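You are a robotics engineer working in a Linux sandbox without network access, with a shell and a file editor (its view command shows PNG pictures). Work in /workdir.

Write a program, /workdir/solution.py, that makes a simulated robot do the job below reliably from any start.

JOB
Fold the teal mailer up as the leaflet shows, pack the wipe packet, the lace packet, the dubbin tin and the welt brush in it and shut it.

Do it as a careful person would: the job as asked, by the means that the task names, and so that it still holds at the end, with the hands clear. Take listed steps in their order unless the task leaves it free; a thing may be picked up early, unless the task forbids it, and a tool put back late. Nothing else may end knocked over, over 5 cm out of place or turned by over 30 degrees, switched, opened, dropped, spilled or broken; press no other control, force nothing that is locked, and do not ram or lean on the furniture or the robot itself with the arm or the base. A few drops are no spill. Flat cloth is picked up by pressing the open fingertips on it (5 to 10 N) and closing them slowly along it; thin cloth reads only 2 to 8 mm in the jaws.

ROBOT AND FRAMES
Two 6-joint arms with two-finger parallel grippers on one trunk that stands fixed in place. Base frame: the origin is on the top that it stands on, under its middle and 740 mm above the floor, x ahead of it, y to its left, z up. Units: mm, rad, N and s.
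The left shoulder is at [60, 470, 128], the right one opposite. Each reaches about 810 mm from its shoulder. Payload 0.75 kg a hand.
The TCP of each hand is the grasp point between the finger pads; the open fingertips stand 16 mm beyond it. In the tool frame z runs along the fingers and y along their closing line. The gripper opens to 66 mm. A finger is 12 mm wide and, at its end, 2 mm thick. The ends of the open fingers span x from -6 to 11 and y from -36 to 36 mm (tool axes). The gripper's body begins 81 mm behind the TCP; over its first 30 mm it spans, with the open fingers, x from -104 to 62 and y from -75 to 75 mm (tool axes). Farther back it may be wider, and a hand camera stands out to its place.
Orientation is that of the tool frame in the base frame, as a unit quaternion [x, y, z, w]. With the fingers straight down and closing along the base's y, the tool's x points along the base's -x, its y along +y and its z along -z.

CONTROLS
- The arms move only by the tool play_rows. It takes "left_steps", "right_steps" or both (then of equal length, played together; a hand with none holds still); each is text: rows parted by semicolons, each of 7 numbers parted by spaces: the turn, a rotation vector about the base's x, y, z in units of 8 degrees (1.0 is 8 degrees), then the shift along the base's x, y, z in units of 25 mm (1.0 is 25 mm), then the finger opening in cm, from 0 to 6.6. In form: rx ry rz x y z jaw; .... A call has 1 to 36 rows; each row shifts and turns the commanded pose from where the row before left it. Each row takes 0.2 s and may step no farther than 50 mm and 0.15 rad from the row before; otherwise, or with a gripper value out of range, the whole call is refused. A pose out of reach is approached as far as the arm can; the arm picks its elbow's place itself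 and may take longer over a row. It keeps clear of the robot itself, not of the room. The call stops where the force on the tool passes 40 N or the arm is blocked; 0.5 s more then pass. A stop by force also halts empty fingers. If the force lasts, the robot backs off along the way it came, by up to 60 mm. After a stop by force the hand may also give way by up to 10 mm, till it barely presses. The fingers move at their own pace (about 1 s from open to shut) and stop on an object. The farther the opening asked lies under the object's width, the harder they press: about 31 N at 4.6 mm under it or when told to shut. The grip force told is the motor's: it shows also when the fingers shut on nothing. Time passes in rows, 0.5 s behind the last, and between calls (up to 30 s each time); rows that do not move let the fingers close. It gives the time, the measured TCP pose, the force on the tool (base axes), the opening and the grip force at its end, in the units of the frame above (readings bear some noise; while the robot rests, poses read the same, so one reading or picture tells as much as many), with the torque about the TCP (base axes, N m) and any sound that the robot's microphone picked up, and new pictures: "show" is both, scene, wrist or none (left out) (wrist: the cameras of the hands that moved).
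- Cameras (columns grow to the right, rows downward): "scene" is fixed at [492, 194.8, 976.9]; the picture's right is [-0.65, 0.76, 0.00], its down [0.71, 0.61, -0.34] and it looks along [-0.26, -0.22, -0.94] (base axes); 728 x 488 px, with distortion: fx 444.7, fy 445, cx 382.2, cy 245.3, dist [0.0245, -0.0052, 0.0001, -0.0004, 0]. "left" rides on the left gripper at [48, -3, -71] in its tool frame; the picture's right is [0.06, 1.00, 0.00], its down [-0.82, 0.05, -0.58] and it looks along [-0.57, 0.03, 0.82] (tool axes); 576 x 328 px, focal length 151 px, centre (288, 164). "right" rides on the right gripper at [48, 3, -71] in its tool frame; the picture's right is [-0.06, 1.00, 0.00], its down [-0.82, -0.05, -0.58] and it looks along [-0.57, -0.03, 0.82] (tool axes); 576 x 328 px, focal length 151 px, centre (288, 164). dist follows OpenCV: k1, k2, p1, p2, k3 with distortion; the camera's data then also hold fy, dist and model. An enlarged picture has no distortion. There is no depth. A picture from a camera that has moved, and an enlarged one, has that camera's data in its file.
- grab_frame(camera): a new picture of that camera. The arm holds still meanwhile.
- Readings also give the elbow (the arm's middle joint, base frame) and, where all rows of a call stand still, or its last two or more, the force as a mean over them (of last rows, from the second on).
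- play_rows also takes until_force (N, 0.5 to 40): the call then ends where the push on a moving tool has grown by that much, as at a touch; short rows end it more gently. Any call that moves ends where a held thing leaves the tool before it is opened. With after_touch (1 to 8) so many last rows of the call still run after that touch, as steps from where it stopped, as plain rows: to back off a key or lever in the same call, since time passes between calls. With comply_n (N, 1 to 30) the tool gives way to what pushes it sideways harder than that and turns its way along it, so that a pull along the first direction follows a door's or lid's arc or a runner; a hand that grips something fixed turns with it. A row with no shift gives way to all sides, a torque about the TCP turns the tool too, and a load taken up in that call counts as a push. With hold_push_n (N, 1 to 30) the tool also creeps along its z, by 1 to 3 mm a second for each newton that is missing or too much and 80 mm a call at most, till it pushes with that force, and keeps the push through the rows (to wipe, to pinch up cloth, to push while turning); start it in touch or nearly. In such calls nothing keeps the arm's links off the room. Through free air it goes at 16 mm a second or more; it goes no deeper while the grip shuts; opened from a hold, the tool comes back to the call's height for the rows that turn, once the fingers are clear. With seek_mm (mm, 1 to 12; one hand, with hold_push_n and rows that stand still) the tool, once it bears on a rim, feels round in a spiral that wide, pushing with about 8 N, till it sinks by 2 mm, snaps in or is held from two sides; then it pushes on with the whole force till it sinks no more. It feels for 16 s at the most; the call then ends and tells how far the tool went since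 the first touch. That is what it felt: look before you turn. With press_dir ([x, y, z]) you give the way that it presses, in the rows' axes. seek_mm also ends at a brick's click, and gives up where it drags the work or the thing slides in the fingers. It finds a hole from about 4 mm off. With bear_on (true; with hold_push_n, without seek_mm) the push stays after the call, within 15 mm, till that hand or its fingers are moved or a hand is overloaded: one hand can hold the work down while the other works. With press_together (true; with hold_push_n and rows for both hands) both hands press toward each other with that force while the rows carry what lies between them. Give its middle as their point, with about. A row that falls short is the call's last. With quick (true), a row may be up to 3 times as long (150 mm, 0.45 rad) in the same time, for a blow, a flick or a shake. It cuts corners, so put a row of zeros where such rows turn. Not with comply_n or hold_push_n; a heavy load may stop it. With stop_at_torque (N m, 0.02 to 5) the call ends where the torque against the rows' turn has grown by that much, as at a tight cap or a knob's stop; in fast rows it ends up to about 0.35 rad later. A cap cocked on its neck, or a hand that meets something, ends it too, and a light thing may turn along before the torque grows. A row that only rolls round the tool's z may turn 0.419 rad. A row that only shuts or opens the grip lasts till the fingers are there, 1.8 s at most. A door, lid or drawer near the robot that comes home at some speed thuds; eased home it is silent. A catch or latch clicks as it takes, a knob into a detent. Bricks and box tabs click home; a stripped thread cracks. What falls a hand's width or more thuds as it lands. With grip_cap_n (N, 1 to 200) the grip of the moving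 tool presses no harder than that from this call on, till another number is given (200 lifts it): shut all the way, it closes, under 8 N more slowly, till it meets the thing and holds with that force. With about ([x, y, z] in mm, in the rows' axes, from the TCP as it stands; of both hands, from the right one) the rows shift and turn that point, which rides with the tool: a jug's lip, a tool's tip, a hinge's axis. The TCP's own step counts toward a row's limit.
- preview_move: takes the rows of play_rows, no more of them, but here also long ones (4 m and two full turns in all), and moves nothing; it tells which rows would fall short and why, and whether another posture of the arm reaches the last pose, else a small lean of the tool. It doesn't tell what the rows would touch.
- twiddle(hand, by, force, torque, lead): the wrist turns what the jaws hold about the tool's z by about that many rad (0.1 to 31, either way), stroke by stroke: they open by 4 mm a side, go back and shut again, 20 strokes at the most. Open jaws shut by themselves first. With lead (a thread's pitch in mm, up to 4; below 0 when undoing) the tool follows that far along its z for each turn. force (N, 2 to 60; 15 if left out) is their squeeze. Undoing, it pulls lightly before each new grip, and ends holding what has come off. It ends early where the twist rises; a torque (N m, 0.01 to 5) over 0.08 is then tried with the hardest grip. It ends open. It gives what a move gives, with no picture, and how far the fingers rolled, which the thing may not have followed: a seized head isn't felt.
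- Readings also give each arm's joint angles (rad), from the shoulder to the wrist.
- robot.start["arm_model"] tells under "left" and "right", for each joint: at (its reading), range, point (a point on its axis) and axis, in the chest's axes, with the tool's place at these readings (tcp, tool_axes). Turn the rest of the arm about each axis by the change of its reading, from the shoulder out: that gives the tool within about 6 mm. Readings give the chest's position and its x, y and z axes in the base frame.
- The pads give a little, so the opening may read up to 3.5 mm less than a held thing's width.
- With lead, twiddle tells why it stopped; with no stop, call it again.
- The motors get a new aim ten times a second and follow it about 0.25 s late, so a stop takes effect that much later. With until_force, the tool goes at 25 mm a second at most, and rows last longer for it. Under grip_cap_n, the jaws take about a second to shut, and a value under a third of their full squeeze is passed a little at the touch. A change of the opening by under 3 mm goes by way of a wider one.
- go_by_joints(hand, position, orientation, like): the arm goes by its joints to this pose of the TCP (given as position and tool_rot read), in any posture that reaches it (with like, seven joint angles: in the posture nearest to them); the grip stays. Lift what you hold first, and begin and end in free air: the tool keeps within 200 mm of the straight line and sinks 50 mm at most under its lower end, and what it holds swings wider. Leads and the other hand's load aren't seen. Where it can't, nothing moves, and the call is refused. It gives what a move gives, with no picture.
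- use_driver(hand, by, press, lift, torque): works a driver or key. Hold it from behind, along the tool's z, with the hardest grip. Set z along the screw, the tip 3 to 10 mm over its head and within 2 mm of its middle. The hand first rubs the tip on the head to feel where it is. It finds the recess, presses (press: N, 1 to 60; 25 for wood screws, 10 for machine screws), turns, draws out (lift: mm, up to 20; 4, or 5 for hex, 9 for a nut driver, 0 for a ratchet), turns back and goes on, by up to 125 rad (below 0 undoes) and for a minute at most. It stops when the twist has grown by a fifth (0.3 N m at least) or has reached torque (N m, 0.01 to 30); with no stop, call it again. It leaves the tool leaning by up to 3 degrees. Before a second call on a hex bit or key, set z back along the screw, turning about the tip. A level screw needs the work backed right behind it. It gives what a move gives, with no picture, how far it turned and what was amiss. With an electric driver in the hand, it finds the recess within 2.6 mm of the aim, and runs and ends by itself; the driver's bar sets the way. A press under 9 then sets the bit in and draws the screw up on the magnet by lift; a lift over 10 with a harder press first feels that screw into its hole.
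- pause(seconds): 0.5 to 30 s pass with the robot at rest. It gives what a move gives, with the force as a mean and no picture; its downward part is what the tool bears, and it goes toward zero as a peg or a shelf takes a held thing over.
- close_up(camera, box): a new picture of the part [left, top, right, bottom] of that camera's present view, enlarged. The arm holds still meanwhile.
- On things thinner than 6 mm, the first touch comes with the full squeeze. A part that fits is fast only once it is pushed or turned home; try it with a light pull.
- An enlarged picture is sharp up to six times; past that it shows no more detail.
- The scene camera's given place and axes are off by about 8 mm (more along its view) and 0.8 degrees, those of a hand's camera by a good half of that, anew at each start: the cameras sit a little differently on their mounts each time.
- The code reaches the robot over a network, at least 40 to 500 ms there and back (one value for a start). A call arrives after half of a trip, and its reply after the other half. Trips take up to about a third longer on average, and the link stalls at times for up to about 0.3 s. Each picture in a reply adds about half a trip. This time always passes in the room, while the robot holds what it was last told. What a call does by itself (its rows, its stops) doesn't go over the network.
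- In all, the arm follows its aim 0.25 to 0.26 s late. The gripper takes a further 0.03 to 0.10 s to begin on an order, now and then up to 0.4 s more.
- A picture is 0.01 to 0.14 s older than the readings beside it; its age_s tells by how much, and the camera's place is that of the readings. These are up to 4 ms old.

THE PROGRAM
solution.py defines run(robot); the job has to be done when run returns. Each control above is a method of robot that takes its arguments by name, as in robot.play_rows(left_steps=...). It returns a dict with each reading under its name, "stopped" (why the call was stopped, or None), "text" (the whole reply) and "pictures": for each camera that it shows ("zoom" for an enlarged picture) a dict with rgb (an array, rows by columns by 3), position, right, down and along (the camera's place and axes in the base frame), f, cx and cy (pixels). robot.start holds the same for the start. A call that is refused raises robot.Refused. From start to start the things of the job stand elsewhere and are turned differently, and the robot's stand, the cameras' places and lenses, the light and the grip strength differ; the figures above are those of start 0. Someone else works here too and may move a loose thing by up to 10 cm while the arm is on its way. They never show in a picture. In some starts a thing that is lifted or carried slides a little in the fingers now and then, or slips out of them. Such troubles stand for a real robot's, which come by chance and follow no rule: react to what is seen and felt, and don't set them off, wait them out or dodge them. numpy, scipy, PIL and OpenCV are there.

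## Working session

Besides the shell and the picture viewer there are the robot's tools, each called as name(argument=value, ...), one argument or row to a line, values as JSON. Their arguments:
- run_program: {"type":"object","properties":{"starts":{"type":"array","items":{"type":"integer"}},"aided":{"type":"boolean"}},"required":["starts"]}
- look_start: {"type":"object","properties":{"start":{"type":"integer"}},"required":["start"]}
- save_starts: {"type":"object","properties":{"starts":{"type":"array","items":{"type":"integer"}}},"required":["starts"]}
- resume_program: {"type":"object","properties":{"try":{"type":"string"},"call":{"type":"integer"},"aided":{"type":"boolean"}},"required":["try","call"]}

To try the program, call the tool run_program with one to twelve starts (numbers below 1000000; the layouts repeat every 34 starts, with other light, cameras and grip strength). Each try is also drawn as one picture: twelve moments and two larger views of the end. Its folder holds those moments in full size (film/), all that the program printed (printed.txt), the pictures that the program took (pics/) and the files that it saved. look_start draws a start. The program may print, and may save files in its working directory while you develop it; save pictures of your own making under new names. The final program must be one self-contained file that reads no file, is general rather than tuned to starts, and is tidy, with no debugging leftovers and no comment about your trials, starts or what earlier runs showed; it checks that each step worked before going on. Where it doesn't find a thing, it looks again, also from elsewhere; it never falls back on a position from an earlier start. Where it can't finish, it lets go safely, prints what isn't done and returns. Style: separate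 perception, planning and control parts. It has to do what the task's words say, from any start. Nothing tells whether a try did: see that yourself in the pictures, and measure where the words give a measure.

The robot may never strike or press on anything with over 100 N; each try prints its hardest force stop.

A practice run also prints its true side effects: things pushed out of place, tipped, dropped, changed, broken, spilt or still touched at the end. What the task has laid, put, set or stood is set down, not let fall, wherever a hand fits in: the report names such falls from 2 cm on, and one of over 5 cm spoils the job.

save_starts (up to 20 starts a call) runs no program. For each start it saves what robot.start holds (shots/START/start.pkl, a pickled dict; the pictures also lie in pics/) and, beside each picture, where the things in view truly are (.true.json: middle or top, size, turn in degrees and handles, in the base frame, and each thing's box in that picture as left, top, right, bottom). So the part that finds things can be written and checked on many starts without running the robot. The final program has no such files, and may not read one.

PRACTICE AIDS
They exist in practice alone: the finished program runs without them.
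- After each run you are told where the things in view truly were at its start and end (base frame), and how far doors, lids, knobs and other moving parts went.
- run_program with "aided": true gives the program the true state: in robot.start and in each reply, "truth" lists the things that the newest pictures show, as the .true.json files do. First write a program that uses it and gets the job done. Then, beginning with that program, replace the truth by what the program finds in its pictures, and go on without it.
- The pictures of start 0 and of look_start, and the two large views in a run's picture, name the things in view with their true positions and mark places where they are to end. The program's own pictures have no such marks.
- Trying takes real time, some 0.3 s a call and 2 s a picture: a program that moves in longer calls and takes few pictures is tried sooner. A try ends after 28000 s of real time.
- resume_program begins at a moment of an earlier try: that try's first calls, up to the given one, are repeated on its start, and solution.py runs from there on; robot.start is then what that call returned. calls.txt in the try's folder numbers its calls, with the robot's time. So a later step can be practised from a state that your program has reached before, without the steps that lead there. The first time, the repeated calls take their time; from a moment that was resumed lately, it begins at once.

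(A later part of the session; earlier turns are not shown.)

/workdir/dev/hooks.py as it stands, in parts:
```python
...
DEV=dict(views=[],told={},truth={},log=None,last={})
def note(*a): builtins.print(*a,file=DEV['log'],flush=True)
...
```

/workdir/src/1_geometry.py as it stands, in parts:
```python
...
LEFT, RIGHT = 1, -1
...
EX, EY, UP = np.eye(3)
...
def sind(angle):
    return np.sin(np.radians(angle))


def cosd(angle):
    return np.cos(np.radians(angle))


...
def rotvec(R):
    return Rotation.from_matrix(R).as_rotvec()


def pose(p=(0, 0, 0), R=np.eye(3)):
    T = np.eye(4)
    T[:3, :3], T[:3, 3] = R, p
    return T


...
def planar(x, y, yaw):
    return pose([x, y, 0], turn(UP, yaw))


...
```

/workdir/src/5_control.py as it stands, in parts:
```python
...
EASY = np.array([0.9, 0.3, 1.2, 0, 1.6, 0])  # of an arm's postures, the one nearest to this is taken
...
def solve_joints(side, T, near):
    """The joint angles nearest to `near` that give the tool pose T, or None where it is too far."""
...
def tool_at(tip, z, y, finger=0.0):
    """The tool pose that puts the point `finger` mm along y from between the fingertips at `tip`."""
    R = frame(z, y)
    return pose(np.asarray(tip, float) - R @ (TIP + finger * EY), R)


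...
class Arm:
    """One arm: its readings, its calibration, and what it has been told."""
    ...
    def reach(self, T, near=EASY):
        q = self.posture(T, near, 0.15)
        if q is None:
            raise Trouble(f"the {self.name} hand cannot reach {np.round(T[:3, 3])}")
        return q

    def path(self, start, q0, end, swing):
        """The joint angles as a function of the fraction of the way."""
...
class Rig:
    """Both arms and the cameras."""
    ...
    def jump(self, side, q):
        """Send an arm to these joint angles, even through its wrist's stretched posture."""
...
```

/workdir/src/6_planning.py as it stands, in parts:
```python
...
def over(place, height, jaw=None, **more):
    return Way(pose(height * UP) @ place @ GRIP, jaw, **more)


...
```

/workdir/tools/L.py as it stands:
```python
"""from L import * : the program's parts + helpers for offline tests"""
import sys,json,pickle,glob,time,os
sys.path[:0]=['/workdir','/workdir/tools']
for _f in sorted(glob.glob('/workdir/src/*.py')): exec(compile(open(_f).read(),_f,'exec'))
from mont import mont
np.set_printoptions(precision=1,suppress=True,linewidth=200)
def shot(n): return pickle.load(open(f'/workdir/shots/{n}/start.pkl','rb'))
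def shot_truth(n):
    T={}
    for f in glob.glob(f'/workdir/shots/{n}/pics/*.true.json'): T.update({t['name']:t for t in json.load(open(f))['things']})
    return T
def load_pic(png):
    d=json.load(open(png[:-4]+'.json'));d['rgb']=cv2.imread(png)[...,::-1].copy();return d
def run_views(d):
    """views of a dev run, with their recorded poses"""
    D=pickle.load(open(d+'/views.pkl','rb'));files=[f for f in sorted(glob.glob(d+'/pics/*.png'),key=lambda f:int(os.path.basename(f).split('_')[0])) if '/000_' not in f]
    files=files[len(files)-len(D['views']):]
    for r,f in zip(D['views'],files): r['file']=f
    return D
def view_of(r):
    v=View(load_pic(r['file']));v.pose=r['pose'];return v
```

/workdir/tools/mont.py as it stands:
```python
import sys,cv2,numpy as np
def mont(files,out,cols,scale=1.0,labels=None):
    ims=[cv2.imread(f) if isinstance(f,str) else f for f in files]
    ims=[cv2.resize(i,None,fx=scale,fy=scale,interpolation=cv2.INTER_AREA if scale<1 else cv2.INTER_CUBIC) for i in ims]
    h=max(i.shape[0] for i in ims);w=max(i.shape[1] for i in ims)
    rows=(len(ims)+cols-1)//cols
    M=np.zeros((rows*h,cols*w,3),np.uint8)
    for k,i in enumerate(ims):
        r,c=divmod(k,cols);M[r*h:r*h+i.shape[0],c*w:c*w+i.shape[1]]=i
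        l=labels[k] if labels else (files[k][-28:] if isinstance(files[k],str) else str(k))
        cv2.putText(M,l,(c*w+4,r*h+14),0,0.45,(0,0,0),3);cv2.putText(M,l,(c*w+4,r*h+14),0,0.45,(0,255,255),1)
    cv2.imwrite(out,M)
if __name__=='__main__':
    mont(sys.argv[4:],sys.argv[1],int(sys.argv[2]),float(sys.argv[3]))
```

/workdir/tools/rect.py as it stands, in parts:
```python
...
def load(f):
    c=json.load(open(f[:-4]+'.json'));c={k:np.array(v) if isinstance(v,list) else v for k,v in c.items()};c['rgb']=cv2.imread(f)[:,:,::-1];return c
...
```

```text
truly, at the start (base frame, mm): teal mailer middle [200.0, -22.0, 2.0], turned 102.0 degrees; wipe packet middle [29.0, 184.0, 9.0], turned -30.0 degrees; teal mailer inside top [196.0, -23.0, 3.0], turned 102.0 degrees; lace packet middle [256.0, 279.0, 9.0], turned 171.0 degrees; dubbin tin middle [274.0, -329.0, 9.0], turned -58.0 degrees; welt brush middle [85.0, -275.0, 10.0], turned -55.0 degrees; teal mailer right front ear middle [261.0, 115.0, 2.0], turned to -0.0 degrees (shut 90.0, open 0.0); teal mailer front wall middle [287.0, -3.0, 2.0], turned to 0.0 degrees (shut 90.0, open 0.0); teal mailer left front ear middle [312.0, -122.0, 2.0], turned to -0.0 degrees (shut 90.0, open 0.0); teal mailer left inner wall middle [241.0, -214.0, 2.0], turned to 0.0 degrees (shut 90.0, open 0.0); teal mailer right outer wall middle [173.0, 104.0, 2.0], turned to -0.0 degrees (shut 90.0, open 0.0); teal mailer left wall top middle [234.0, -181.0, 2.0], turned to 0.0 degrees (shut 90.0, open 0.0); teal mailer right wall top middle [166.0, 137.0, 2.0], turned to 0.0 degrees (shut 90.0, open 0.0); teal mailer left outer wall middle [227.0, -148.0, 2.0], turned to -0.0 degrees (shut 90.0, open 0.0); teal mailer right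 inner wall middle [159.0, 169.0, 2.0], turned to 0.0 degrees (shut 90.0, open 0.0); teal mailer right back ear middle [88.0, 78.0, 2.0], turned to 0.0 degrees (shut 90.0, open 0.0)
truly, at the end (base frame, mm): teal mailer middle [175.0, -1.0, 2.0], turned 84.0 degrees; lace packet middle [173.0, 31.0, 12.0], turned 173.0 degrees; dubbin tin middle [167.0, -32.0, 29.0], turned -64.0 degrees; teal mailer right wall top middle [185.0, 94.0, 63.0], turned to 88.2 degrees (shut 90.0, open 0.0); teal mailer left wall top middle [164.0, -96.0, 63.0], turned to 87.7 degrees (shut 90.0, open 0.0); teal mailer left front ear middle [199.0, -99.0, 33.0], turned to 89.5 degrees (shut 90.0, open 0.0); teal mailer right outer wall middle [185.0, 97.0, 32.0], turned to 89.5 degrees (shut 90.0, open 0.0); teal mailer left outer wall middle [164.0, -99.0, 32.0], turned to 89.5 degrees (shut 90.0, open 0.0); teal mailer right lid wing middle [177.0, 87.0, 39.0], turned to 88.9 degrees (shut 90.0, open 0.0); teal mailer right back ear middle [149.0, 97.0, 33.0], turned to 89.5 degrees (shut 90.0, open 0.0); teal mailer right inner wall middle [185.0, 90.0, 33.0], turned to 91.1 degrees (shut 90.0, open 0.0); teal mailer right front ear middle [220.0, 90.0, 33.0], turned to 89.5 degrees (shut 90.0, open 0.0); teal mailer left inner wall middle [164.0, -92.0, 33.0], turned to 91.6 degrees (shut 90.0, open 0.0); teal mailer left lid wing middle [158.0, -87.0, 39.0], turned to 88.9 degrees (shut 90.0, open 0.0); teal mailer left back ear middle [128.0, -92.0, 33.0], turned to 89.5 degrees (shut 90.0, open 0.0); teal mailer lid middle [167.0, 0.0, 62.0], turned to 96.2 degrees (shut 90.0, open 0.0)
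truly, parts that move: teal mailer right front ear turns from 90 (shut) to 0 (open) degrees: -0 at the start, -77.5 to 119.1 on the way, 89.5 at the end; teal mailer front wall turns from 90 (shut) to 0 (open) degrees: 0 at the start, 0 to 161.1 on the way, 85.7 at the end; teal mailer left front ear turns from 90 (shut) to 0 (open) degrees: -0 at the start, -77.5 to 137.9 on the way, 89.5 at the end; teal mailer left inner wall turns from 90 (shut) to 0 (open) degrees: 0 at the start, 0 to 110.9 on the way, 91.6 at the end; teal mailer right outer wall turns from 90 (shut) to 0 (open) degrees: -0 at the start, -0 to 90.4 on the way, 89.5 at the end; teal mailer left wall top turns from 90 (shut) to 0 (open) degrees: 0 at the start, 0 to 88.2 on the way, 87.7 at the end; teal mailer right wall top turns from 90 (shut) to 0 (open) degrees: 0 at the start, 0 to 88.5 on the way, 88.2 at the end; teal mailer left outer wall turns from 90 (shut) to 0 (open) degrees: -0 at the start, -0 to 90.1 on the way, 89.5 at the end

start 4113: the program ran to its end; ended at 903 s after 633 calls; force stops 0; side effects: none; picture: runs/084_start4113/film.png
truly, at the start (base frame, mm): teal mailer middle [197.0, 7.0, 2.0], turned 77.0 degrees; wipe packet middle [261.0, 357.0, 9.0], turned 62.0 degrees; lace packet middle [114.0, 284.0, 9.0], turned 151.0 degrees; dubbin tin middle [240.0, -284.0, 9.0], turned -75.0 degrees; welt brush middle [0.0, -309.0, 10.0], turned 116.0 degrees; teal mailer right front ear middle [311.0, 105.0, 2.0], turned to -0.0 degrees (shut 90.0, open 0.0); teal mailer right inner wall middle [242.0, 198.0, 2.0], turned to 0.0 degrees (shut 90.0, open 0.0); teal mailer right wall top middle [234.0, 166.0, 2.0], turned to 0.0 degrees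 (shut 90.0, open 0.0); teal mailer left front ear middle [256.0, -131.0, 2.0], turned to -0.0 degrees (shut 90.0, open 0.0); teal mailer right outer wall middle [227.0, 133.0, 2.0], turned to -0.0 degrees (shut 90.0, open 0.0); teal mailer front wall middle [284.0, -13.0, 2.0], turned to 0.0 degrees (shut 90.0, open 0.0); teal mailer left outer wall middle [168.0, -118.0, 2.0], turned to -0.0 degrees (shut 90.0, open 0.0); teal mailer left wall top middle [160.0, -151.0, 2.0], turned to 0.0 degrees (shut 90.0, open 0.0); teal mailer left inner wall middle [153.0, -184.0, 2.0], turned to 0.0 degrees (shut 90.0, open 0.0); teal mailer right back ear middle [139.0, 145.0, 2.0], turned to 0.0 degrees (shut 90.0, open 0.0); teal mailer left back ear middle [84.0, -91.0, 2.0], turned to 0.0 degrees (shut 90.0, open 0.0)
truly, at the end (base frame, mm): teal mailer middle [173.0, -1.0, 2.0], turned 86.0 degrees; wipe packet middle [164.0, -32.0, 12.0], turned -4.0 degrees; dubbin tin middle [165.0, -33.0, 29.0], turned -94.0 degrees; teal mailer right wall top middle [180.0, 94.0, 63.0], turned to 88.0 degrees (shut 90.0, open 0.0); teal mailer left wall top middle [166.0, -96.0, 63.0], turned to 87.7 degrees (shut 90.0, open 0.0); teal mailer right outer wall middle [180.0, 98.0, 32.0], turned to 89.5 degrees (shut 90.0, open 0.0); teal mailer left front ear middle [202.0, -98.0, 33.0], turned to 89.5 degrees (shut 90.0, open 0.0); teal mailer right lid wing middle [173.0, 87.0, 41.0], turned to 88.9 degrees (shut 90.0, open 0.0); teal mailer right front ear middle [216.0, 92.0, 33.0], turned to 89.5 degrees (shut 90.0, open 0.0); teal mailer left outer wall middle [166.0, -99.0, 32.0], turned to 89.5 degrees (shut 90.0, open 0.0); teal mailer right inner wall middle [180.0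, 91.0, 33.0], turned to 91.3 degrees (shut 90.0, open 0.0); teal mailer right back ear middle [144.0, 97.0, 33.0], turned to 89.5 degrees (shut 90.0, open 0.0); teal mailer left lid wing middle [160.0, -87.0, 41.0], turned to 88.9 degrees (shut 90.0, open 0.0); teal mailer left inner wall middle [166.0, -92.0, 33.0], turned to 91.6 degrees (shut 90.0, open 0.0); teal mailer left back ear middle [130.0, -93.0, 33.0], turned to 89.5 degrees (shut 90.0, open 0.0); teal mailer lid middle [165.0, 0.0, 63.0], turned to 94.7 degrees (shut 90.0, open 0.0)
truly, parts that move: teal mailer right front ear turns from 90 (shut) to 0 (open) degrees: -0 at the start, -76.1 to 137.8 on the way, 89.5 at the end; teal mailer right inner wall turns from 90 (shut) to 0 (open) degrees: 0 at the start, 0 to 110.6 on the way, 91.3 at the end; teal mailer right wall top turns from 90 (shut) to 0 (open) degrees: 0 at the start, 0 to 93.1 on the way, 88 at the end; teal mailer left front ear turns from 90 (shut) to 0 (open) degrees: -0 at the start, -76.1 to 129.1 on the way, 89.5 at the end; teal mailer right outer wall turns from 90 (shut) to 0 (open) degrees: -0 at the start, -0 to 90.3 on the way, 89.5 at the end; teal mailer front wall turns from 90 (shut) to 0 (open) degrees: 0 at the start, 0 to 160.8 on the way, 84.5 at the end; teal mailer left outer wall turns from 90 (shut) to 0 (open) degrees: -0 at the start, -0 to 90 on the way, 89.5 at the end; teal mailer left wall top turns from 90 (shut) to 0 (open) degrees: 0 at the start, 0 to 88 on the way, 87.7 at the end

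start 4094: the program ran to its end; ended at 862 s after 623 calls; force stops 0; side effects: none; picture: runs/084_start4094/film.png
truly, at the start (base frame, mm): teal mailer middle [167.0, -25.0, 2.0], turned 100.0 degrees; wipe packet middle [68.0, 279.0, 9.0], turned -85.0 degrees; teal mailer inside top [163.0, -25.0, 3.0], turned 100.0 degrees; lace packet middle [162.0, 282.0, 9.0], turned -25.0 degrees; dubbin tin middle [303.0, -335.0, 9.0], turned -136.0 degrees; welt brush middle [51.0, -294.0, 10.0], turned -41.0 degrees; teal mailer right front ear middle [234.0, 109.0, 2.0], turned to -0.0 degrees (shut 90.0, open 0.0); teal mailer left front ear middle [275.0, -129.0, 2.0], turned to -0.0 degrees (shut 90.0, open 0.0); teal mailer front wall middle [255.0, -10.0, 2.0], turned to 0.0 degrees (shut 90.0, open 0.0); teal mailer left inner wall middle [200.0, -218.0, 2.0], turned to 0.0 degrees (shut 90.0, open 0.0); teal mailer left wall top middle [195.0, -185.0, 2.0], turned to 0.0 degrees (shut 90.0, open 0.0); teal mailer left outer wall middle [189.0, -152.0, 2.0], turned to -0.0 degrees (shut 90.0, open 0.0); teal mailer right outer wall middle [145.0, 102.0, 2.0], turned to -0.0 degrees (shut 90.0, open 0.0); teal mailer right wall top middle [140.0, 136.0, 2.0], turned to 0.0 degrees (shut 90.0, open 0.0); teal mailer right inner wall middle [134.0, 169.0, 2.0], turned to 0.0 degrees (shut 90.0, open 0.0); teal mailer left back ear middle [101.0, -159.0, 2.0], turned to 0.0 degrees (shut 90.0, open 0.0)
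truly, at the end (base frame, mm): teal mailer middle [172.0, 0.0, 2.0], turned 82.0 degrees; lace packet middle [171.0, 31.0, 12.0], turned -7.0 degrees; dubbin tin middle [163.0, -30.0, 29.0], turned -142.0 degrees; teal mailer right wall top middle [184.0, 94.0, 63.0], turned to 88.7 degrees (shut 90.0, open 0.0); teal mailer left wall top middle [159.0, -95.0, 63.0], turned to 88.4 degrees (shut 90.0, open 0.0); teal mailer left front ear middle [195.0, -99.0, 33.0], turned to 89.5 degrees (shut 90.0, open 0.0); teal mailer right outer wall middle [185.0, 97.0, 32.0], turned to 89.5 degrees (shut 90.0, open 0.0); teal mailer right front ear middle [220.0, 89.0, 33.0], turned to 89.5 degrees (shut 90.0, open 0.0); teal mailer right back ear middle [149.0, 99.0, 33.0], turned to 89.5 degrees (shut 90.0, open 0.0); teal mailer right inner wall middle [184.0, 90.0, 33.0], turned to 90.6 degrees (shut 90.0, open 0.0); teal mailer left outer wall middle [159.0, -98.0, 32.0], turned to 89.5 degrees (shut 90.0, open 0.0); teal mailer left lid wing middle [153.0, -86.0, 40.0], turned to 88.9 degrees (shut 90.0, open 0.0); teal mailer left inner wall middle [159.0, -91.0, 33.0], turned to 90.9 degrees (shut 90.0, open 0.0); teal mailer left back ear middle [123.0, -90.0, 33.0], turned to 89.5 degrees (shut 90.0, open 0.0); teal mailer lid middle [164.0, 1.0, 62.0], turned to 95.6 degrees (shut 90.0, open 0.0); teal mailer tuck flap middle [224.0, -7.0, 36.0], turned to 82.6 degrees (shut 90.0, open 0.0)
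truly, parts that move: teal mailer right front ear turns from 90 (shut) to 0 (open) degrees: -0 at the start, -75.7 to 143 on the way, 89.5 at the end; teal mailer left front ear turns from 90 (shut) to 0 (open) degrees: -0 at the start, -75.7 to 139.1 on the way, 89.5 at the end; teal mailer front wall turns from 90 (shut) to 0 (open) degrees: 0 at the start, 0 to 160.7 on the way, 84.2 at the end; teal mailer left inner wall turns from 90 (shut) to 0 (open) degrees: 0 at the start, 0 to 111 on the way, 90.9 at the end; teal mailer left wall top turns from 90 (shut) to 0 (open) degrees: 0 at the start, 0 to 88.7 on the way, 88.4 at the end; teal mailer left outer wall turns from 90 (shut) to 0 (open) degrees: -0 at the start, -0 to 90 on the way, 89.5 at the end; teal mailer right outer wall turns from 90 (shut) to 0 (open) degrees: -0 at the start, -0 to 90.3 on the way, 89.5 at the end; teal mailer right wall top turns from 90 (shut) to 0 (open) degrees: 0 at the start, 0 to 96.9 on the way, 88.7 at the end

start 4086: the program ran to its end; ended at 957 s after 624 calls; force stops 0; side effects: none; picture: runs/084_start4086/film.png
truly, at the start (base frame, mm): teal mailer middle [288.0, -25.0, 2.0], turned 63.0 degrees; wipe packet middle [99.0, 292.0, 9.0], turned -105.0 degrees; teal mailer inside top [285.0, -23.0, 3.0], turned 63.0 degrees; lace packet middle [228.0, 354.0, 9.0], turned 157.0 degrees; dubbin tin middle [72.0, -241.0, 9.0], turned 135.0 degrees; welt brush middle [225.0, -353.0, 10.0], turned 163.0 degrees; teal mailer right wall top middle [363.0, 120.0, 2.0], turned to 0.0 degrees (shut 90.0, open 0.0); teal mailer right outer wall middle [347.0, 90.0, 2.0], turned to -0.0 degrees (shut 90.0, open 0.0); teal mailer right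 inner wall middle [378.0, 149.0, 2.0], turned to 0.0 degrees (shut 90.0, open 0.0); teal mailer right back ear middle [265.0, 123.0, 2.0], turned to 0.0 degrees (shut 90.0, open 0.0); teal mailer front wall middle [368.0, -66.0, 2.0], turned to 0.0 degrees (shut 90.0, open 0.0); teal mailer left front ear middle [311.0, -173.0, 2.0], turned to -0.0 degrees (shut 90.0, open 0.0); teal mailer left outer wall middle [229.0, -140.0, 2.0], turned to -0.0 degrees (shut 90.0, open 0.0); teal mailer right front ear middle [422.0, 42.0, 2.0], turned to -0.0 degrees (shut 90.0, open 0.0); teal mailer left wall top middle [214.0, -170.0, 2.0], turned to 0.0 degrees (shut 90.0, open 0.0); teal mailer right lid wing middle [180.0, 154.0, 2.0], turned to 0.0 degrees (shut 90.0, open 0.0)
truly, at the end (base frame, mm): teal mailer middle [160.0, -4.0, 2.0], turned 85.0 degrees; wipe packet middle [151.0, -35.0, 12.0], turned 175.0 degrees; teal mailer inside top [156.0, -4.0, 3.0], turned 85.0 degrees; lace packet middle [157.0, 25.0, 12.0], turned 175.0 degrees; teal mailer left wall top middle [151.0, -99.0, 63.0], turned to 88.6 degrees (shut 90.0, open 0.0); teal mailer right wall top middle [169.0, 91.0, 63.0], turned to 88.8 degrees (shut 90.0, open 0.0); teal mailer left front ear middle [187.0, -102.0, 33.0], turned to 89.5 degrees (shut 90.0, open 0.0); teal mailer left outer wall middle [151.0, -102.0, 32.0], turned to 89.5 degrees (shut 90.0, open 0.0); teal mailer right outer wall middle [169.0, 94.0, 32.0], turned to 89.5 degrees (shut 90.0, open 0.0); teal mailer left lid wing middle [146.0, -90.0, 41.0], turned to 88.9 degrees (shut 90.0, open 0.0); teal mailer right front ear middle [204.0, 88.0, 33.0], turned to 89.5 degrees (shut 90.0, open 0.0); teal mailer right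 lid wing middle [162.0, 84.0, 41.0], turned to 88.9 degrees (shut 90.0, open 0.0); teal mailer left inner wall middle [152.0, -95.0, 33.0], turned to 90.8 degrees (shut 90.0, open 0.0); teal mailer right inner wall middle [169.0, 87.0, 33.0], turned to 90.5 degrees (shut 90.0, open 0.0); teal mailer right back ear middle [133.0, 94.0, 33.0], turned to 89.5 degrees (shut 90.0, open 0.0); teal mailer left back ear middle [116.0, -95.0, 33.0], turned to 89.5 degrees (shut 90.0, open 0.0)
truly, parts that move: teal mailer right wall top turns from 90 (shut) to 0 (open) degrees: 0 at the start, 0 to 97.5 on the way, 88.8 at the end; teal mailer right outer wall turns from 90 (shut) to 0 (open) degrees: -0 at the start, -0 to 90.4 on the way, 89.5 at the end; teal mailer right inner wall turns from 90 (shut) to 0 (open) degrees: 0 at the start, 0 to 109.6 on the way, 90.5 at the end; teal mailer right back ear turns from 90 (shut) to 0 (open) degrees: 0 at the start, 0 to 90 on the way, 89.5 at the end; teal mailer front wall turns from 90 (shut) to 0 (open) degrees: 0 at the start, 0 to 160.9 on the way, 85.2 at the end; teal mailer left front ear turns from 90 (shut) to 0 (open) degrees: -0 at the start, -76.6 to 139.2 on the way, 89.5 at the end; teal mailer left outer wall turns from 90 (shut) to 0 (open) degrees: -0 at the start, -0 to 90.1 on the way, 89.5 at the end; teal mailer right front ear turns from 90 (shut) to 0 (open) degrees: -0 at the start, -76.6 to 132 on the way, 89.5 at the end
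```

```bash
cd /workdir; for d in runs/084_*; do echo == $d; grep -vE "^ |^STEP|^END|^DONE" $d/log.txt | cut -c1-130 | uniq -c; done; sed -n '/STEP 11/,$p' runs/084_start4104/log.txt | cut -c1-170 | head -70; sed -n '/STEP 12/,$p' runs/084_start4108/log.txt | grep -vE "SPOT v[0-9]+ (lace|dubb|welt)" | cut -c1-150 | head -30
```

```text
== runs/084_start4086
== runs/084_start4094
== runs/084_start4104
      1 roll the right side in: test fault stopped in row 2 (right hand): the force on the tool changed by as much as was asked; the comma
      1 roll the right side in: the mailer does not look as expected
      3 roll the right side in: the left hand cannot reach [ 290. -132.  121.]
      1 GAVE UP at 11 roll the right side in
== runs/084_start4105
      1 raise the back wall and roll the left side in: test fault stopped in row 2 (left hand): the force on the tool changed by as much a
== runs/084_start4106
      1 roll the right side in: test fault
      1 pack the lace packet: stopped in row 6 (left hand): the held thing left the tool; the commanded pose is now the measured one
== runs/084_start4107
== runs/084_start4108
      1 pack the wipe packet: the wipe packet is not where it was
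      4 pack the wipe packet: the wipe packet is out of reach
      1 GAVE UP at 12 pack the wipe packet
== runs/084_start4109
== runs/084_start4110
== runs/084_start4111
== runs/084_start4112
== runs/084_start4113
STEP 11 roll the right side in #377 t569
 LOOK31 #380 (229 0 0) err(3.9 -1.0 0.2) agree 0.87 outer-=46/45 top-=39/42 inner-=3/2 cpu1
 grasp:1663 #385 t579 l(-1 95 30) e(-1 -0 -0) F(2 -5 -2) w36 | (225 1 2) 0  outer-=45
 grasp:1664 #386 t581 l(-0 96 30) e(-0 1 0) F(2 -4 0) w8
 roll_second_:1943 #387 t582 l(-0 96 30) e(-0 1 0) F(-2 2 19) w8
 LOOK32 #390 (229 1 0) err(3.7 -0.4 0.1) agree 0.77 bear-=89/84 cpu0
 roll_side:1913 #395 t589 r(2 -181 53) e(2 1 1) F(1 0 -2) w66
  STOP stopped in row 32 (right hand): the held thing left the tool; the comm
  STOP stopped (right hand): the held thing left the tool; the commanded pose
 roll_side:1914 #399 t599 r(2 -90 26) e(2 1 5) F(0 1 -0) w20 | (224 1 2) 0  bear-=89 inner-=78 outer-=89 top-=86
 squeeze_side:1890 #400 t601 r(1 -91 24) e(1 4 4) F(-0 -1 3) w23
 squeeze_side:1891 #401 t603 r(1 -92 25) e(1 3 5) F(-1 -4 8) w15 inner-=98 top-=73
 squeeze_side:1890 #402 t605 r(1 -92 25) e(1 3 5) F(0 0 0) w22 inner-=108 top-=70
 squeeze_side:1891 #403 t607 r(1 -94 25) e(1 1 5) F(-1 -3 2) w8 | (225 1 2) 0  inner-=111
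  STOP stopped in row 2 (right hand): the force on the tool changed by as muc
roll the right side in: test fault stopped in row 2 (right hand): the force on the tool changed by as much as was asked; the commanded pose now lies on the row's line, as
 release:1686 #405 t610 l(1 94 31) e(0 -1 1) F(-1 1 -2) w22
 release:1686 #410 t618 r(1 -93 26) e(-0 2 2) F(0 -1 1) w22 | (225 -3 2) 0  inner-=94 top-=68
 LOOK33 #421 (268 -210 -13) err(6.4 13.3 0.4) agree 0.16 outer-=10/88 top-=-1/48 inner-=-1/65 cpu1
roll the right side in: the mailer does not look as expected
 release:1686 #422 t629 l(-120 444 190) e(-1 -0 -0) F(0 -1 1) w66 | (262 -223 2) -13  bear-=87 inner-=65 top-=48
 release:1686 #425 t634 r(-11 -44 190) e(-0 -1 -0) F(1 1 0) w66
 LOOK34 #430 (265 -224 -14) err(2.8 -0.6 -0.6) agree 0.74 outer-=52/88 top-=52/48 inner-=59/65 cpu1
 grasp:1663 #430 t636 l(-88 466 187) e(-0 0 -3) F(1 -0 1) w66
roll the right side in: the left hand cannot reach [ 290. -132.  121.]
 release:1686 #431 t639 l(-88 466 186) e(-0 0 -4) F(-1 -0 1) w66
 release:1686 #434 t644 r(29 -20 186) e(-0 1 -4) F(-1 -1 1) w66
 LOOK35 #439 (265 -224 -14) err(2.8 -0.6 -0.6) agree 0.68 outer-=51/88 top-=52/48 inner-=72/65 cpu0
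 grasp:1663 #439 t647 l(-92 463 188) e(-0 -1 -2) F(-1 0 2) w66
roll the right side in: the left hand cannot reach [ 290. -132.  121.]
 release:1686 #440 t650 l(-93 464 187) e(-0 -1 -3) F(1 -1 1) w66
 release:1686 #443 t654 r(25 -20 187) e(-1 1 -3) F(-0 0 -0) w66
 LOOK36 #448 (265 -224 -14) err(2.8 -0.6 -0.6) agree 0.69 outer-=52/88 top-=50/48 inner-=70/65 cpu0
 grasp:1663 #448 t657 l(-92 464 188) e(0 -1 -2) F(-0 0 2) w66
roll the right side in: the left hand cannot reach [ 290. -132.  121.]
 release:1686 #449 t660 l(-92 464 187) e(-0 -1 -3) F(-0 1 1) w66
 release:1686 #452 t665 r(26 -20 186) e(0 1 -4) F(-0 -0 0) w66
GAVE UP at 11 roll the right side in
END t=668 real=750 cpu=27
STEP 12 pack the wipe packet #429 t778
 LOOK35 #432 (229 -1 -0) err(-1.7 -2.2 -0.4) agree 0.65 cpu0
 grasp:1663 #437 t791 l(0 95 29) e(0 -0 -1) F(3 -5 -0) w36 inner+=98
 grasp:1664 #438 t793 l(-1 96 28) e(-1 1 -2) F(2 -5 0) w9 | (231 2 2) 0 
 LOOK36 #450 (171 -2 -0) err(-2.0 -1.6 -0.5) agree 0.84 cpu0
 SPOT v143 wipe packet f0 0.26 (7 352 0) true (-5 371 9) dyaw -0 tilt 0
pack the wipe packet: the wipe packet is not where it was
 release:1686 #457 t820 l(-96 315 45) e(0 -1 1) F(-1 2 1) w66 | (173 0 2) 0 
 release:1686 #461 t829 r(79 -249 193) e(-1 -1 3) F(0 1 -1) w66
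 LOOK37 #466 (171 -2 -0) err(-2.0 -1.5 -0.5) agree 0.82 cpu0
 SPOT v147 wipe packet f0 0.77 (-6 368 0) true (-5 371 9) dyaw -0 tilt 0
 SPOT v148 wipe packet f0 0.09 (468 286 0) true (-5 371 9) dyaw -33 tilt 0
 SPOT v149 wipe packet f0 0.12 (463 -402 0) true (-5 371 9) dyaw -22 tilt 0
pack the wipe packet: the wipe packet is out of reach
 release:1686 #471 t842 l(56 332 201) e(-0 -0 1) F(-1 0 -0) w66
 release:1686 #474 t848 r(64 -326 201) e(3 2 1) F(-1 -1 -1) w66
 LOOK38 #479 (171 -2 -0) err(-2.0 -1.5 -0.5) agree 0.82 cpu0
pack the wipe packet: the wipe packet is out of reach
 release:1686 #480 t856 l(27 252 192) e(0 0 2) F(1 -1 0) w66
 release:1686 #483 t862 r(30 -249 192) e(-1 -0 2) F(1 1 2) w66
 LOOK39 #488 (171 -2 -0) err(-2.0 -1.5 -0.5) agree 0.83 cpu0
pack the wipe packet: the wipe packet is out of reach
 release:1686 #489 t869 l(26 248 186) e(-1 -4 -4) F(0 -1 0) w66
 release:1686 #492 t875 r(28 -251 190) e(-3 -3 -0) F(0 -1 0) w66
 LOOK40 #497 (171 -1 -0) err(-1.7 -1.5 -0.4) agree 0.84 cpu0
pack the wipe packet: the wipe packet is out of reach
 release:1686 #498 t882 l(26 249 185) e(-1 -3 -5) F(-0 1 1) w66
 release:1686 #501 t888 r(30 -246 191) e(-1 2 1) F(1 0 -0) w66
GAVE UP at 12 pack the wipe packet
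END t=891 real=911 cpu=31
```

```bash
cd /workdir && cat > tools/shoves.py <<'EOF'
import glob,re,sys,pickle,numpy as np,os
tot=0
for d in sorted(glob.glob('/workdir/runs/0[5-9]*')):
    if not os.path.exists(d+'/views.pkl'): continue
    try: V=pickle.load(open(d+'/views.pkl','rb'))['views']
    except Exception as e: continue
    if not V or len(V)<150 or not V[0].get('truth'): continue
    tot+=1;last={}
    for v in V:
        for n in ('wipe packet','lace packet','dubbin tin','welt brush'):
            t=v['truth'].get(n)
            if not t: continue
            c=np.array(t['centre'])
            if n in last and np.linalg.norm(c-last[n][0])>15 and abs(c[1])>110:
                print(os.path.basename(d),n[:4],v['by'],v['call'],last[n][0][:2],last[n][1],'->',c[:2],t['yaw'],'d=%.0f'%np.linalg.norm(c-last[n][0]),'foot %.0f'%np.hypot(c[0]-60,abs(c[1])-470))
            last[n]=(c,t['yaw'])
print(tot)
EOF
python3 tools/shoves.py > /tmp/sh.txt; tail -1 /tmp/sh.txt; wc -l /tmp/sh.txt; grep -E "^08[34]" /tmp/sh.txt | cut -c1-120 | head -90
```

```text
91
289 /tmp/sh.txt
083_start3072 wipe close_look 418 [199. 360.] -97.0 -> [247. 361.] -97.0 d=48 foot 216
083_start3072 lace close_look 457 [ 78. 279.] 0.0 -> [115. 261.] 1.0 d=41 foot 216
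083_start3073 lace close_look 53 [299. 243.] -30.0 -> [304. 321.] -1.0 d=78 foot 286
083_start3073 welt close_look 69 [ 132. -252.] -100.0 -> [ 101. -278.] -135.0 d=40 foot 196
083_start3073 wipe close_look 435 [105. 270.] 36.0 -> [132. 227.] 33.0 d=51 foot 253
083_start3074 lace close_look 51 [161. 282.] -25.0 -> [189. 319.] 0.0 d=46 foot 199
083_start3074 wipe close_look 471 [ 68. 279.] -85.0 -> [124. 324.] -85.0 d=72 foot 159
083_start3075 wipe close_look 415 [232. 324.] -26.0 -> [289. 339.] -24.0 d=59 foot 264
083_start3075 welt close_look 498 [  21. -265.] -33.0 -> [  88. -237.] -33.0 d=73 foot 235
083_start3075 wipe examine 637 [154. -85.] -2.0 -> [ 139. -125.] -2.0 d=43 foot 354
083_start3075 dubb examine 637 [156. -84.] -53.0 -> [ 141. -122.] -53.0 d=41 foot 357
083_start3076 dubb close_look 51 [ 289. -224.] -122.0 -> [ 285. -338.] -136.0 d=114 foot 261
083_start3076 welt close_look 57 [  97. -250.] -26.0 -> [  43. -322.] -29.0 d=90 foot 149
083_start3076 welt close_look 71 [  43. -322.] -29.0 -> [  55. -250.] -28.0 d=73 foot 220
083_start3076 welt close_look 91 [  55. -250.] -28.0 -> [  84. -260.] 180.0 d=31 foot 211
083_start3076 wipe close_look 481 [160. 342.] -99.0 -> [209. 341.] -98.0 d=49 foot 197
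083_start3076 lace close_look 519 [213. 489.] -102.0 -> [284. 488.] -99.0 d=71 foot 225
083_start3077 dubb close_look 51 [ 162. -173.] -124.0 -> [ 182. -339.] -124.0 d=167 foot 179
083_start3077 wipe close_look 423 [ 43. 274.] 119.0 -> [114. 274.] 119.0 d=71 foot 203
083_start3078 wipe close_look 65 [277. 293.] -133.0 -> [281. 323.] 180.0 d=30 foot 265
083_start3078 dubb close_look 81 [   6. -180.] 13.0 -> [  86. -278.] 13.0 d=127 foot 194
083_start3078 lace close_look 491 [131. 318.] -166.0 -> [155. 280.] -165.0 d=45 foot 212
083_start3079 lace close_look 65 [184. 219.] 28.0 -> [123. 299.] -45.0 d=101 foot 182
083_start3079 welt close_look 522 [ 105. -315.] -50.0 -> [ 142. -253.] -50.0 d=72 foot 232
083_start3080 lace close_look 77 [367. 195.] -14.0 -> [304. 379.] -45.0 d=194 foot 260
083_start3080 wipe examine 457 [224. 319.] 180.0 -> [176. 178.] -180.0 d=149 foot 314
083_start3081 welt close_look 51 [ 163. -262.] 28.0 -> [ 113. -283.] 44.0 d=54 foot 194
083_start3082 lace close_look 52 [ 76. 231.] 176.0 -> [287. 319.] 179.0 d=229 foot 273
083_start3082 dubb close_look 68 [ 207. -303.] 172.0 -> [ 197. -343.] 157.0 d=41 foot 187
083_start3082 welt close_look 88 [ 114. -223.] -89.0 -> [  97. -260.] 180.0 d=41 foot 213
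083_start3082 wipe close_look 461 [171. 365.] -3.0 -> [230. 410.] -3.0 d=74 foot 180
083_start3083 lace close_look 48 [ 69. 249.] -11.0 -> [240. 400.] -45.0 d=228 foot 193
083_start3083 welt close_look 67 [ 247. -301.] 85.0 -> [ 281. -320.] 0.0 d=39 foot 267
083_start3083 wipe close_look 439 [173. 325.] 32.0 -> [182. 279.] 32.0 d=47 foot 227
084_start4086 dubb close_look 51 [  72. -241.] 135.0 -> [  74. -282.] 121.0 d=41 foot 189
084_start4086 wipe close_look 440 [ 99. 292.] -105.0 -> [135. 229.] -106.0 d=73 foot 252
084_start4094 lace close_look 57 [162. 282.] -25.0 -> [187. 319.] 0.0 d=45 foot 197
084_start4094 wipe close_look 448 [ 68. 279.] -85.0 -> [ 32. 309.] -85.0 d=47 foot 163
084_start4104 lace close_look 65 [ 97. 212.] -145.0 -> [ 96. 299.] 136.0 d=87 foot 175
084_start4104 dubb close_look 80 [  69. -231.] -113.0 -> [  77. -283.] -128.0 d=53 foot 188
084_start4105 lace close_look 61 [296. 229.] 95.0 -> [303. 322.] 179.0 d=93 foot 285
084_start4106 wipe close_look 55 [195. 263.] -106.0 -> [187. 320.] 0.0 d=58 foot 197
084_start4106 lace close_look 72 [ 53. 199.] 2.0 -> [228. 400.] -1.0 d=267 foot 182
084_start4106 welt close_look 595 [  -9. -321.] 140.0 -> [  32. -306.] 140.0 d=44 foot 166
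084_start4107 wipe close_look 61 [ 16. 195.] 32.0 -> [103. 303.] -45.0 d=139 foot 172
084_start4107 dubb close_look 81 [ 138. -261.] -69.0 -> [ 125. -278.] -69.0 d=21 foot 203
084_start4107 welt close_look 98 [ 333. -252.] -2.0 -> [ 303. -321.] 0.0 d=75 foot 285
084_start4107 wipe close_look 461 [103. 303.] -45.0 -> [156. 305.] -40.0 d=53 foot 191
084_start4108 dubb close_look 64 [ 146. -250.] 22.0 -> [ 122. -279.] 22.0 d=38 foot 201
084_start4108 welt close_look 85 [ 398. -198.] 121.0 -> [ 302. -320.] -180.0 d=155 foot 285
084_start4108 wipe close_look 456 [ 78. 319.] 136.0 -> [ -5. 371.] 123.0 d=98 foot 118
084_start4109 wipe close_look 65 [169. 271.] 157.0 -> [182. 321.] 180.0 d=52 foot 193
084_start4110 wipe close_look 69 [193. 244.] -153.0 -> [126. 297.] 135.0 d=85 foot 185
084_start4110 dubb close_look 87 [  49. -204.] -74.0 -> [ 204. -400.] -89.0 d=250 foot 160
084_start4111 dubb close_look 58 [ 240. -291.] 13.0 -> [ 244. -341.] -1.0 d=50 foot 225
084_start4111 wipe close_look 439 [196. 391.] -129.0 -> [234. 329.] -130.0 d=73 foot 224
084_start4111 welt close_look 533 [ 123. -341.] 153.0 -> [ 135. -270.] 153.0 d=72 foot 214
084_start4112 wipe close_look 56 [ 29. 184.] -30.0 -> [100. 298.] -45.0 d=134 foot 177
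084_start4112 lace close_look 75 [256. 279.] 171.0 -> [263. 320.] -180.0 d=42 foot 252
084_start4112 wipe close_look 435 [100. 298.] -45.0 -> [127. 245.] -49.0 d=59 foot 235
084_start4112 welt close_look 521 [  85. -275.] -55.0 -> [ 150. -249.] -56.0 d=70 foot 239
084_start4113 dubb close_look 57 [ 240. -284.] -75.0 -> [ 241. -343.] -89.0 d=59 foot 221
084_start4113 wipe close_look 444 [261. 357.] 62.0 -> [308. 385.] 61.0 d=55 foot 262
```

View /workdir/runs/084_start4108/film.png

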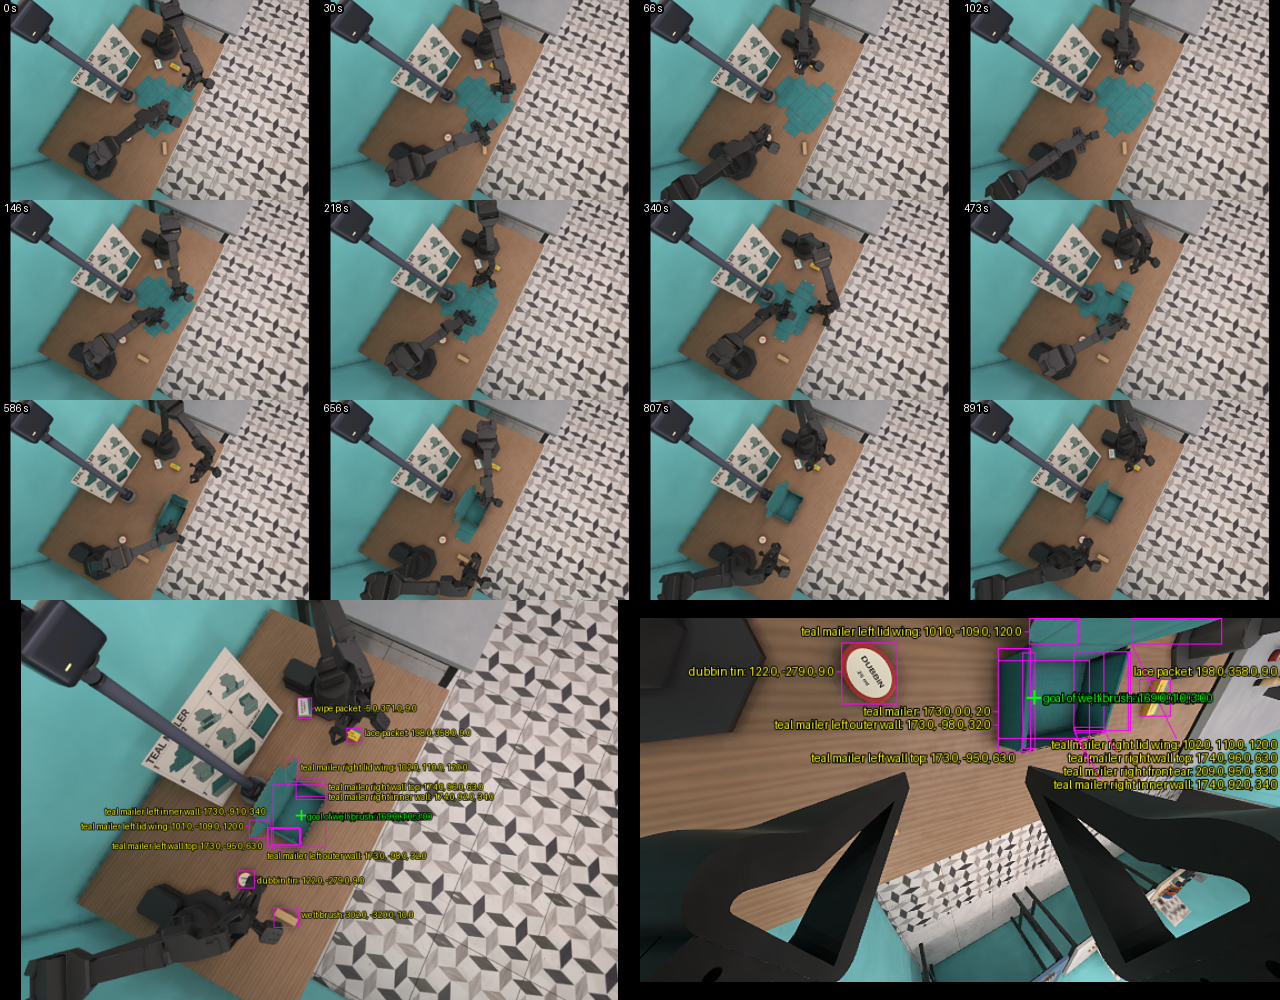

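```bash
cd /workdir; grep -ln "preview_move" -r dev old tools *.py 2>/dev/null | head; cat > tools/t_near.py <<'EOF'
from L import *
a=Arm(LEFT,shot(0))
for d in (105,112,118,126):
  for lean in (5,10,15,20,25,30,35):
    G=tool_at((0,0,4),(-sind(lean),0,-cosd(lean)),EY);F=planar(60,470,-2.1)@planar(d,0,0)
    print(d,lean,[np.round(solve_joints(LEFT,pose(h*UP)@F@G,EASY)[[1,2,4]],2).tolist() for h in (0,14,40,70)])
EOF
cd tools && python3 t_near.py
```

```text
105 5 [[-0.54, 2.83, 0.94], [-0.59, 2.8, 1.03], [-0.68, 2.73, 1.17], [-0.74, 2.65, 1.32]]
105 10 [[-0.44, 2.78, 0.98], [-0.49, 2.75, 1.06], [-0.58, 2.69, 1.2], [-0.65, 2.62, 1.35]]
105 15 [[-0.34, 2.73, 1.02], [-0.4, 2.71, 1.1], [-0.49, 2.65, 1.23], [-0.56, 2.58, 1.38]]
105 20 [[-0.25, 2.68, 1.06], [-0.31, 2.66, 1.14], [-0.39, 2.61, 1.27], [-0.47, 2.55, 1.41]]
105 25 [[-0.17, 2.63, 1.11], [-0.22, 2.62, 1.18], [-0.31, 2.57, 1.31], [-0.39, 2.52, 1.45]]
105 30 [[-0.08, 2.59, 1.16], [-0.14, 2.57, 1.23], [-0.22, 2.54, 1.35], [-0.31, 2.48, 1.49]]
105 35 [[-0.0, 2.54, 1.21], [-0.05, 2.53, 1.28], [-0.14, 2.5, 1.39], [-0.23, 2.45, 1.53]]
112 5 [[-0.5, 2.81, 0.92], [-0.56, 2.78, 1.01], [-0.64, 2.72, 1.15], [-0.71, 2.64, 1.3]]
112 10 [[-0.41, 2.76, 0.97], [-0.46, 2.73, 1.05], [-0.55, 2.68, 1.19], [-0.62, 2.6, 1.33]]
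112 15 [[-0.32, 2.71, 1.01], [-0.37, 2.68, 1.09], [-0.46, 2.63, 1.23], [-0.53, 2.57, 1.37]]
112 20 [[-0.23, 2.66, 1.06], [-0.28, 2.64, 1.14], [-0.37, 2.59, 1.27], [-0.44, 2.53, 1.4]]
112 25 [[-0.15, 2.61, 1.11], [-0.2, 2.59, 1.18], [-0.28, 2.55, 1.31], [-0.36, 2.5, 1.44]]
112 30 [[-0.06, 2.56, 1.17], [-0.11, 2.55, 1.23], [-0.2, 2.51, 1.35], [-0.28, 2.46, 1.48]]
112 35 [[0.02, 2.52, 1.22], [-0.03, 2.51, 1.28], [-0.12, 2.48, 1.4], [-0.2, 2.43, 1.52]]
118 5 [[-0.47, 2.79, 0.91], [-0.53, 2.76, 1.0], [-0.61, 2.7, 1.14], [-0.68, 2.63, 1.28]]
118 10 [[-0.38, 2.74, 0.96], [-0.44, 2.71, 1.04], [-0.52, 2.66, 1.18], [-0.59, 2.59, 1.32]]
118 15 [[-0.29, 2.69, 1.01], [-0.35, 2.67, 1.08], [-0.43, 2.62, 1.22], [-0.51, 2.55, 1.36]]
118 20 [[-0.21, 2.64, 1.06], [-0.26, 2.62, 1.13], [-0.34, 2.57, 1.26], [-0.42, 2.51, 1.4]]
118 25 [[-0.13, 2.59, 1.11], [-0.18, 2.57, 1.18], [-0.26, 2.53, 1.31], [-0.34, 2.48, 1.44]]
118 30 [[-0.05, 2.54, 1.17], [-0.1, 2.53, 1.23], [-0.18, 2.49, 1.35], [-0.26, 2.44, 1.48]]
118 35 [[0.03, 2.5, 1.22], [-0.02, 2.48, 1.29], [-0.1, 2.45, 1.4], [-0.18, 2.41, 1.53]]
126 5 [[-0.44, 2.77, 0.9], [-0.49, 2.74, 0.98], [-0.57, 2.68, 1.12], [-0.64, 2.61, 1.27]]
126 10 [[-0.35, 2.71, 0.95], [-0.4, 2.69, 1.03], [-0.49, 2.64, 1.16], [-0.56, 2.57, 1.31]]
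126 15 [[-0.27, 2.66, 1.01], [-0.32, 2.64, 1.08], [-0.4, 2.59, 1.21], [-0.47, 2.53, 1.35]]
126 20 [[-0.18, 2.61, 1.06], [-0.23, 2.59, 1.13], [-0.32, 2.55, 1.26], [-0.39, 2.49, 1.39]]
126 25 [[-0.1, 2.56, 1.12], [-0.15, 2.55, 1.18], [-0.23, 2.51, 1.3], [-0.31, 2.45, 1.44]]
126 30 [[-0.03, 2.52, 1.17], [-0.07, 2.5, 1.24], [-0.15, 2.47, 1.35], [-0.23, 2.42, 1.48]]
126 35 [[0.05, 2.47, 1.23], [0.0, 2.46, 1.29], [-0.08, 2.43, 1.4], [-0.16, 2.38, 1.53]]
```

```bash
cd /workdir && cp dev/e.py dev/faults.py && cat > dev/e.py <<'EOF'
@dev
def run(robot):
    rig=Rig(robot);a=rig.arm[LEFT]
    def ok(T,jaw):
        sp=rotvec(T[:3,:3]@a.command[:3,:3].T);row=np.r_[np.degrees(sp)/8,(T[:3,3]-a.command[:3,3])/25,jaw/10]
        r=robot.preview_move(left_steps=' '.join('%.4f'%v for v in row));return r
    for bearing in (-2.2,-1.2,0.2):
        F=planar(60,470,bearing)@planar(170,0,0);rig.jump(LEFT,a.reach(over(F,60).pose))
        for turned in (0,0.5,1.0,1.5):
          for lean in (15,25,35):
            G=tool_at((0,0,4),(-sind(lean),0,-cosd(lean)),EY);out=[]
            for h,jaw in ((0,66),(12,24)):
                lo,hi=80,200
                while hi-lo>4:
                    d=(lo+hi)//2;r=ok(pose(h*UP)@planar(60,470,bearing)@planar(d,0,turned)@G,jaw);t=r['text']
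                    if t not in DEV.setdefault('seen',[]) and len(DEV['seen'])<5: DEV['seen'].append(t);note('   ',d,t[:300])
                    if 'short' in t and 'No row' not in t and 'no row' not in t: lo=d
                    else: hi=d
                out.append(hi)
            note(bearing,turned,lean,out)
EOF
./mk
```

```text
(no output)
```

run_program(
  starts=[4108],
  aided=true,
)

```text
start 4108: the program ran to its end; ended at 179 s after 363 calls; force stops 0; side effects: none; picture: runs/085_start4108/film.png
truly, at the start (base frame, mm): teal mailer middle [308.0, 58.0, 2.0], turned 75.0 degrees; wipe packet middle [78.0, 319.0, 9.0], turned 136.0 degrees; teal mailer inside top [304.0, 59.0, 3.0], turned 75.0 degrees; lace packet middle [198.0, 358.0, 9.0], turned 178.0 degrees; dubbin tin middle [146.0, -250.0, 9.0], turned 22.0 degrees; welt brush middle [398.0, -198.0, 10.0], turned 121.0 degrees; teal mailer right wall top middle [349.0, 215.0, 2.0], turned to 0.0 degrees (shut 90.0, open 0.0); teal mailer right inner wall middle [358.0, 247.0, 2.0], turned to 0.0 degrees (shut 90.0, open 0.0); teal mailer right outer wall middle [341.0, 182.0, 2.0], turned to -0.0 degrees (shut 90.0, open 0.0); teal mailer right front ear middle [424.0, 153.0, 2.0], turned to -0.0 degrees (shut 90.0, open 0.0); teal mailer right back ear middle [253.0, 197.0, 2.0], turned to 0.0 degrees (shut 90.0, open 0.0); teal mailer left outer wall middle [276.0, -67.0, 2.0], turned to -0.0 degrees (shut 90.0, open 0.0); teal mailer left wall top middle [268.0, -100.0, 2.0], turned to 0.0 degrees (shut 90.0, open 0.0); teal mailer left front ear middle [363.0, -82.0, 2.0], turned to -0.0 degrees (shut 90.0, open 0.0); teal mailer left back ear middle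 [193.0, -38.0, 2.0], turned to 0.0 degrees (shut 90.0, open 0.0); teal mailer left inner wall middle [259.0, -132.0, 2.0], turned to 0.0 degrees (shut 90.0, open 0.0)
truly, at the end (base frame, mm): teal mailer middle [308.0, 58.0, 2.0], turned 75.0 degrees; wipe packet middle [78.0, 319.0, 9.0], turned 136.0 degrees; teal mailer inside top [304.0, 59.0, 3.0], turned 75.0 degrees; lace packet middle [198.0, 358.0, 9.0], turned 178.0 degrees; dubbin tin middle [146.0, -250.0, 9.0], turned 22.0 degrees; welt brush middle [398.0, -198.0, 10.0], turned 121.0 degrees; teal mailer left outer wall middle [276.0, -67.0, 2.0], turned to -0.0 degrees (shut 90.0, open 0.0); teal mailer left wall top middle [268.0, -100.0, 2.0], turned to 0.0 degrees (shut 90.0, open 0.0); teal mailer left front ear middle [363.0, -82.0, 2.0], turned to -0.0 degrees (shut 90.0, open 0.0); teal mailer left back ear middle [193.0, -38.0, 2.0], turned to 0.0 degrees (shut 90.0, open 0.0); teal mailer left inner wall middle [259.0, -132.0, 2.0], turned to 0.0 degrees (shut 90.0, open 0.0); teal mailer front wall middle [395.0, 35.0, 2.0], turned to 0.0 degrees (shut 90.0, open 0.0); teal mailer back wall middle [222.0, 80.0, 2.0], turned to -0.0 degrees (shut 90.0, open 0.0); teal mailer right inner wall middle [358.0, 247.0, 2.0], turned to 0.0 degrees (shut 90.0, open 0.0); teal mailer left lid wing middle [108.0, -4.0, 2.0], turned to 0.0 degrees (shut 90.0, open 0.0); teal mailer right lid wing middle [163.0, 208.0, 2.0], turned to 0.0 degrees (shut 90.0, open 0.0)
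truly, parts that move: teal mailer right wall top turns from 90 (shut) to 0 (open) degrees: 0 at the start, 0 to 0 on the way, 0 at the end; teal mailer right inner wall turns from 90 (shut) to 0 (open) degrees: 0 at the start, 0 to 0 on the way, 0 at the end; teal mailer right outer wall turns from 90 (shut) to 0 (open) degrees: -0 at the start, -0 to -0 on the way, -0 at the end; teal mailer right front ear turns from 90 (shut) to 0 (open) degrees: -0 at the start, -0 to -0 on the way, -0 at the end; teal mailer right back ear turns from 90 (shut) to 0 (open) degrees: 0 at the start, 0 to 0 on the way, 0 at the end; teal mailer left outer wall turns from 90 (shut) to 0 (open) degrees: -0 at the start, -0 to -0 on the way, -0 at the end; teal mailer left wall top turns from 90 (shut) to 0 (open) degrees: 0 at the start, 0 to 0 on the way, 0 at the end; teal mailer left front ear turns from 90 (shut) to 0 (open) degrees: -0 at the start, -0 to -0 on the way, -0 at the end
```

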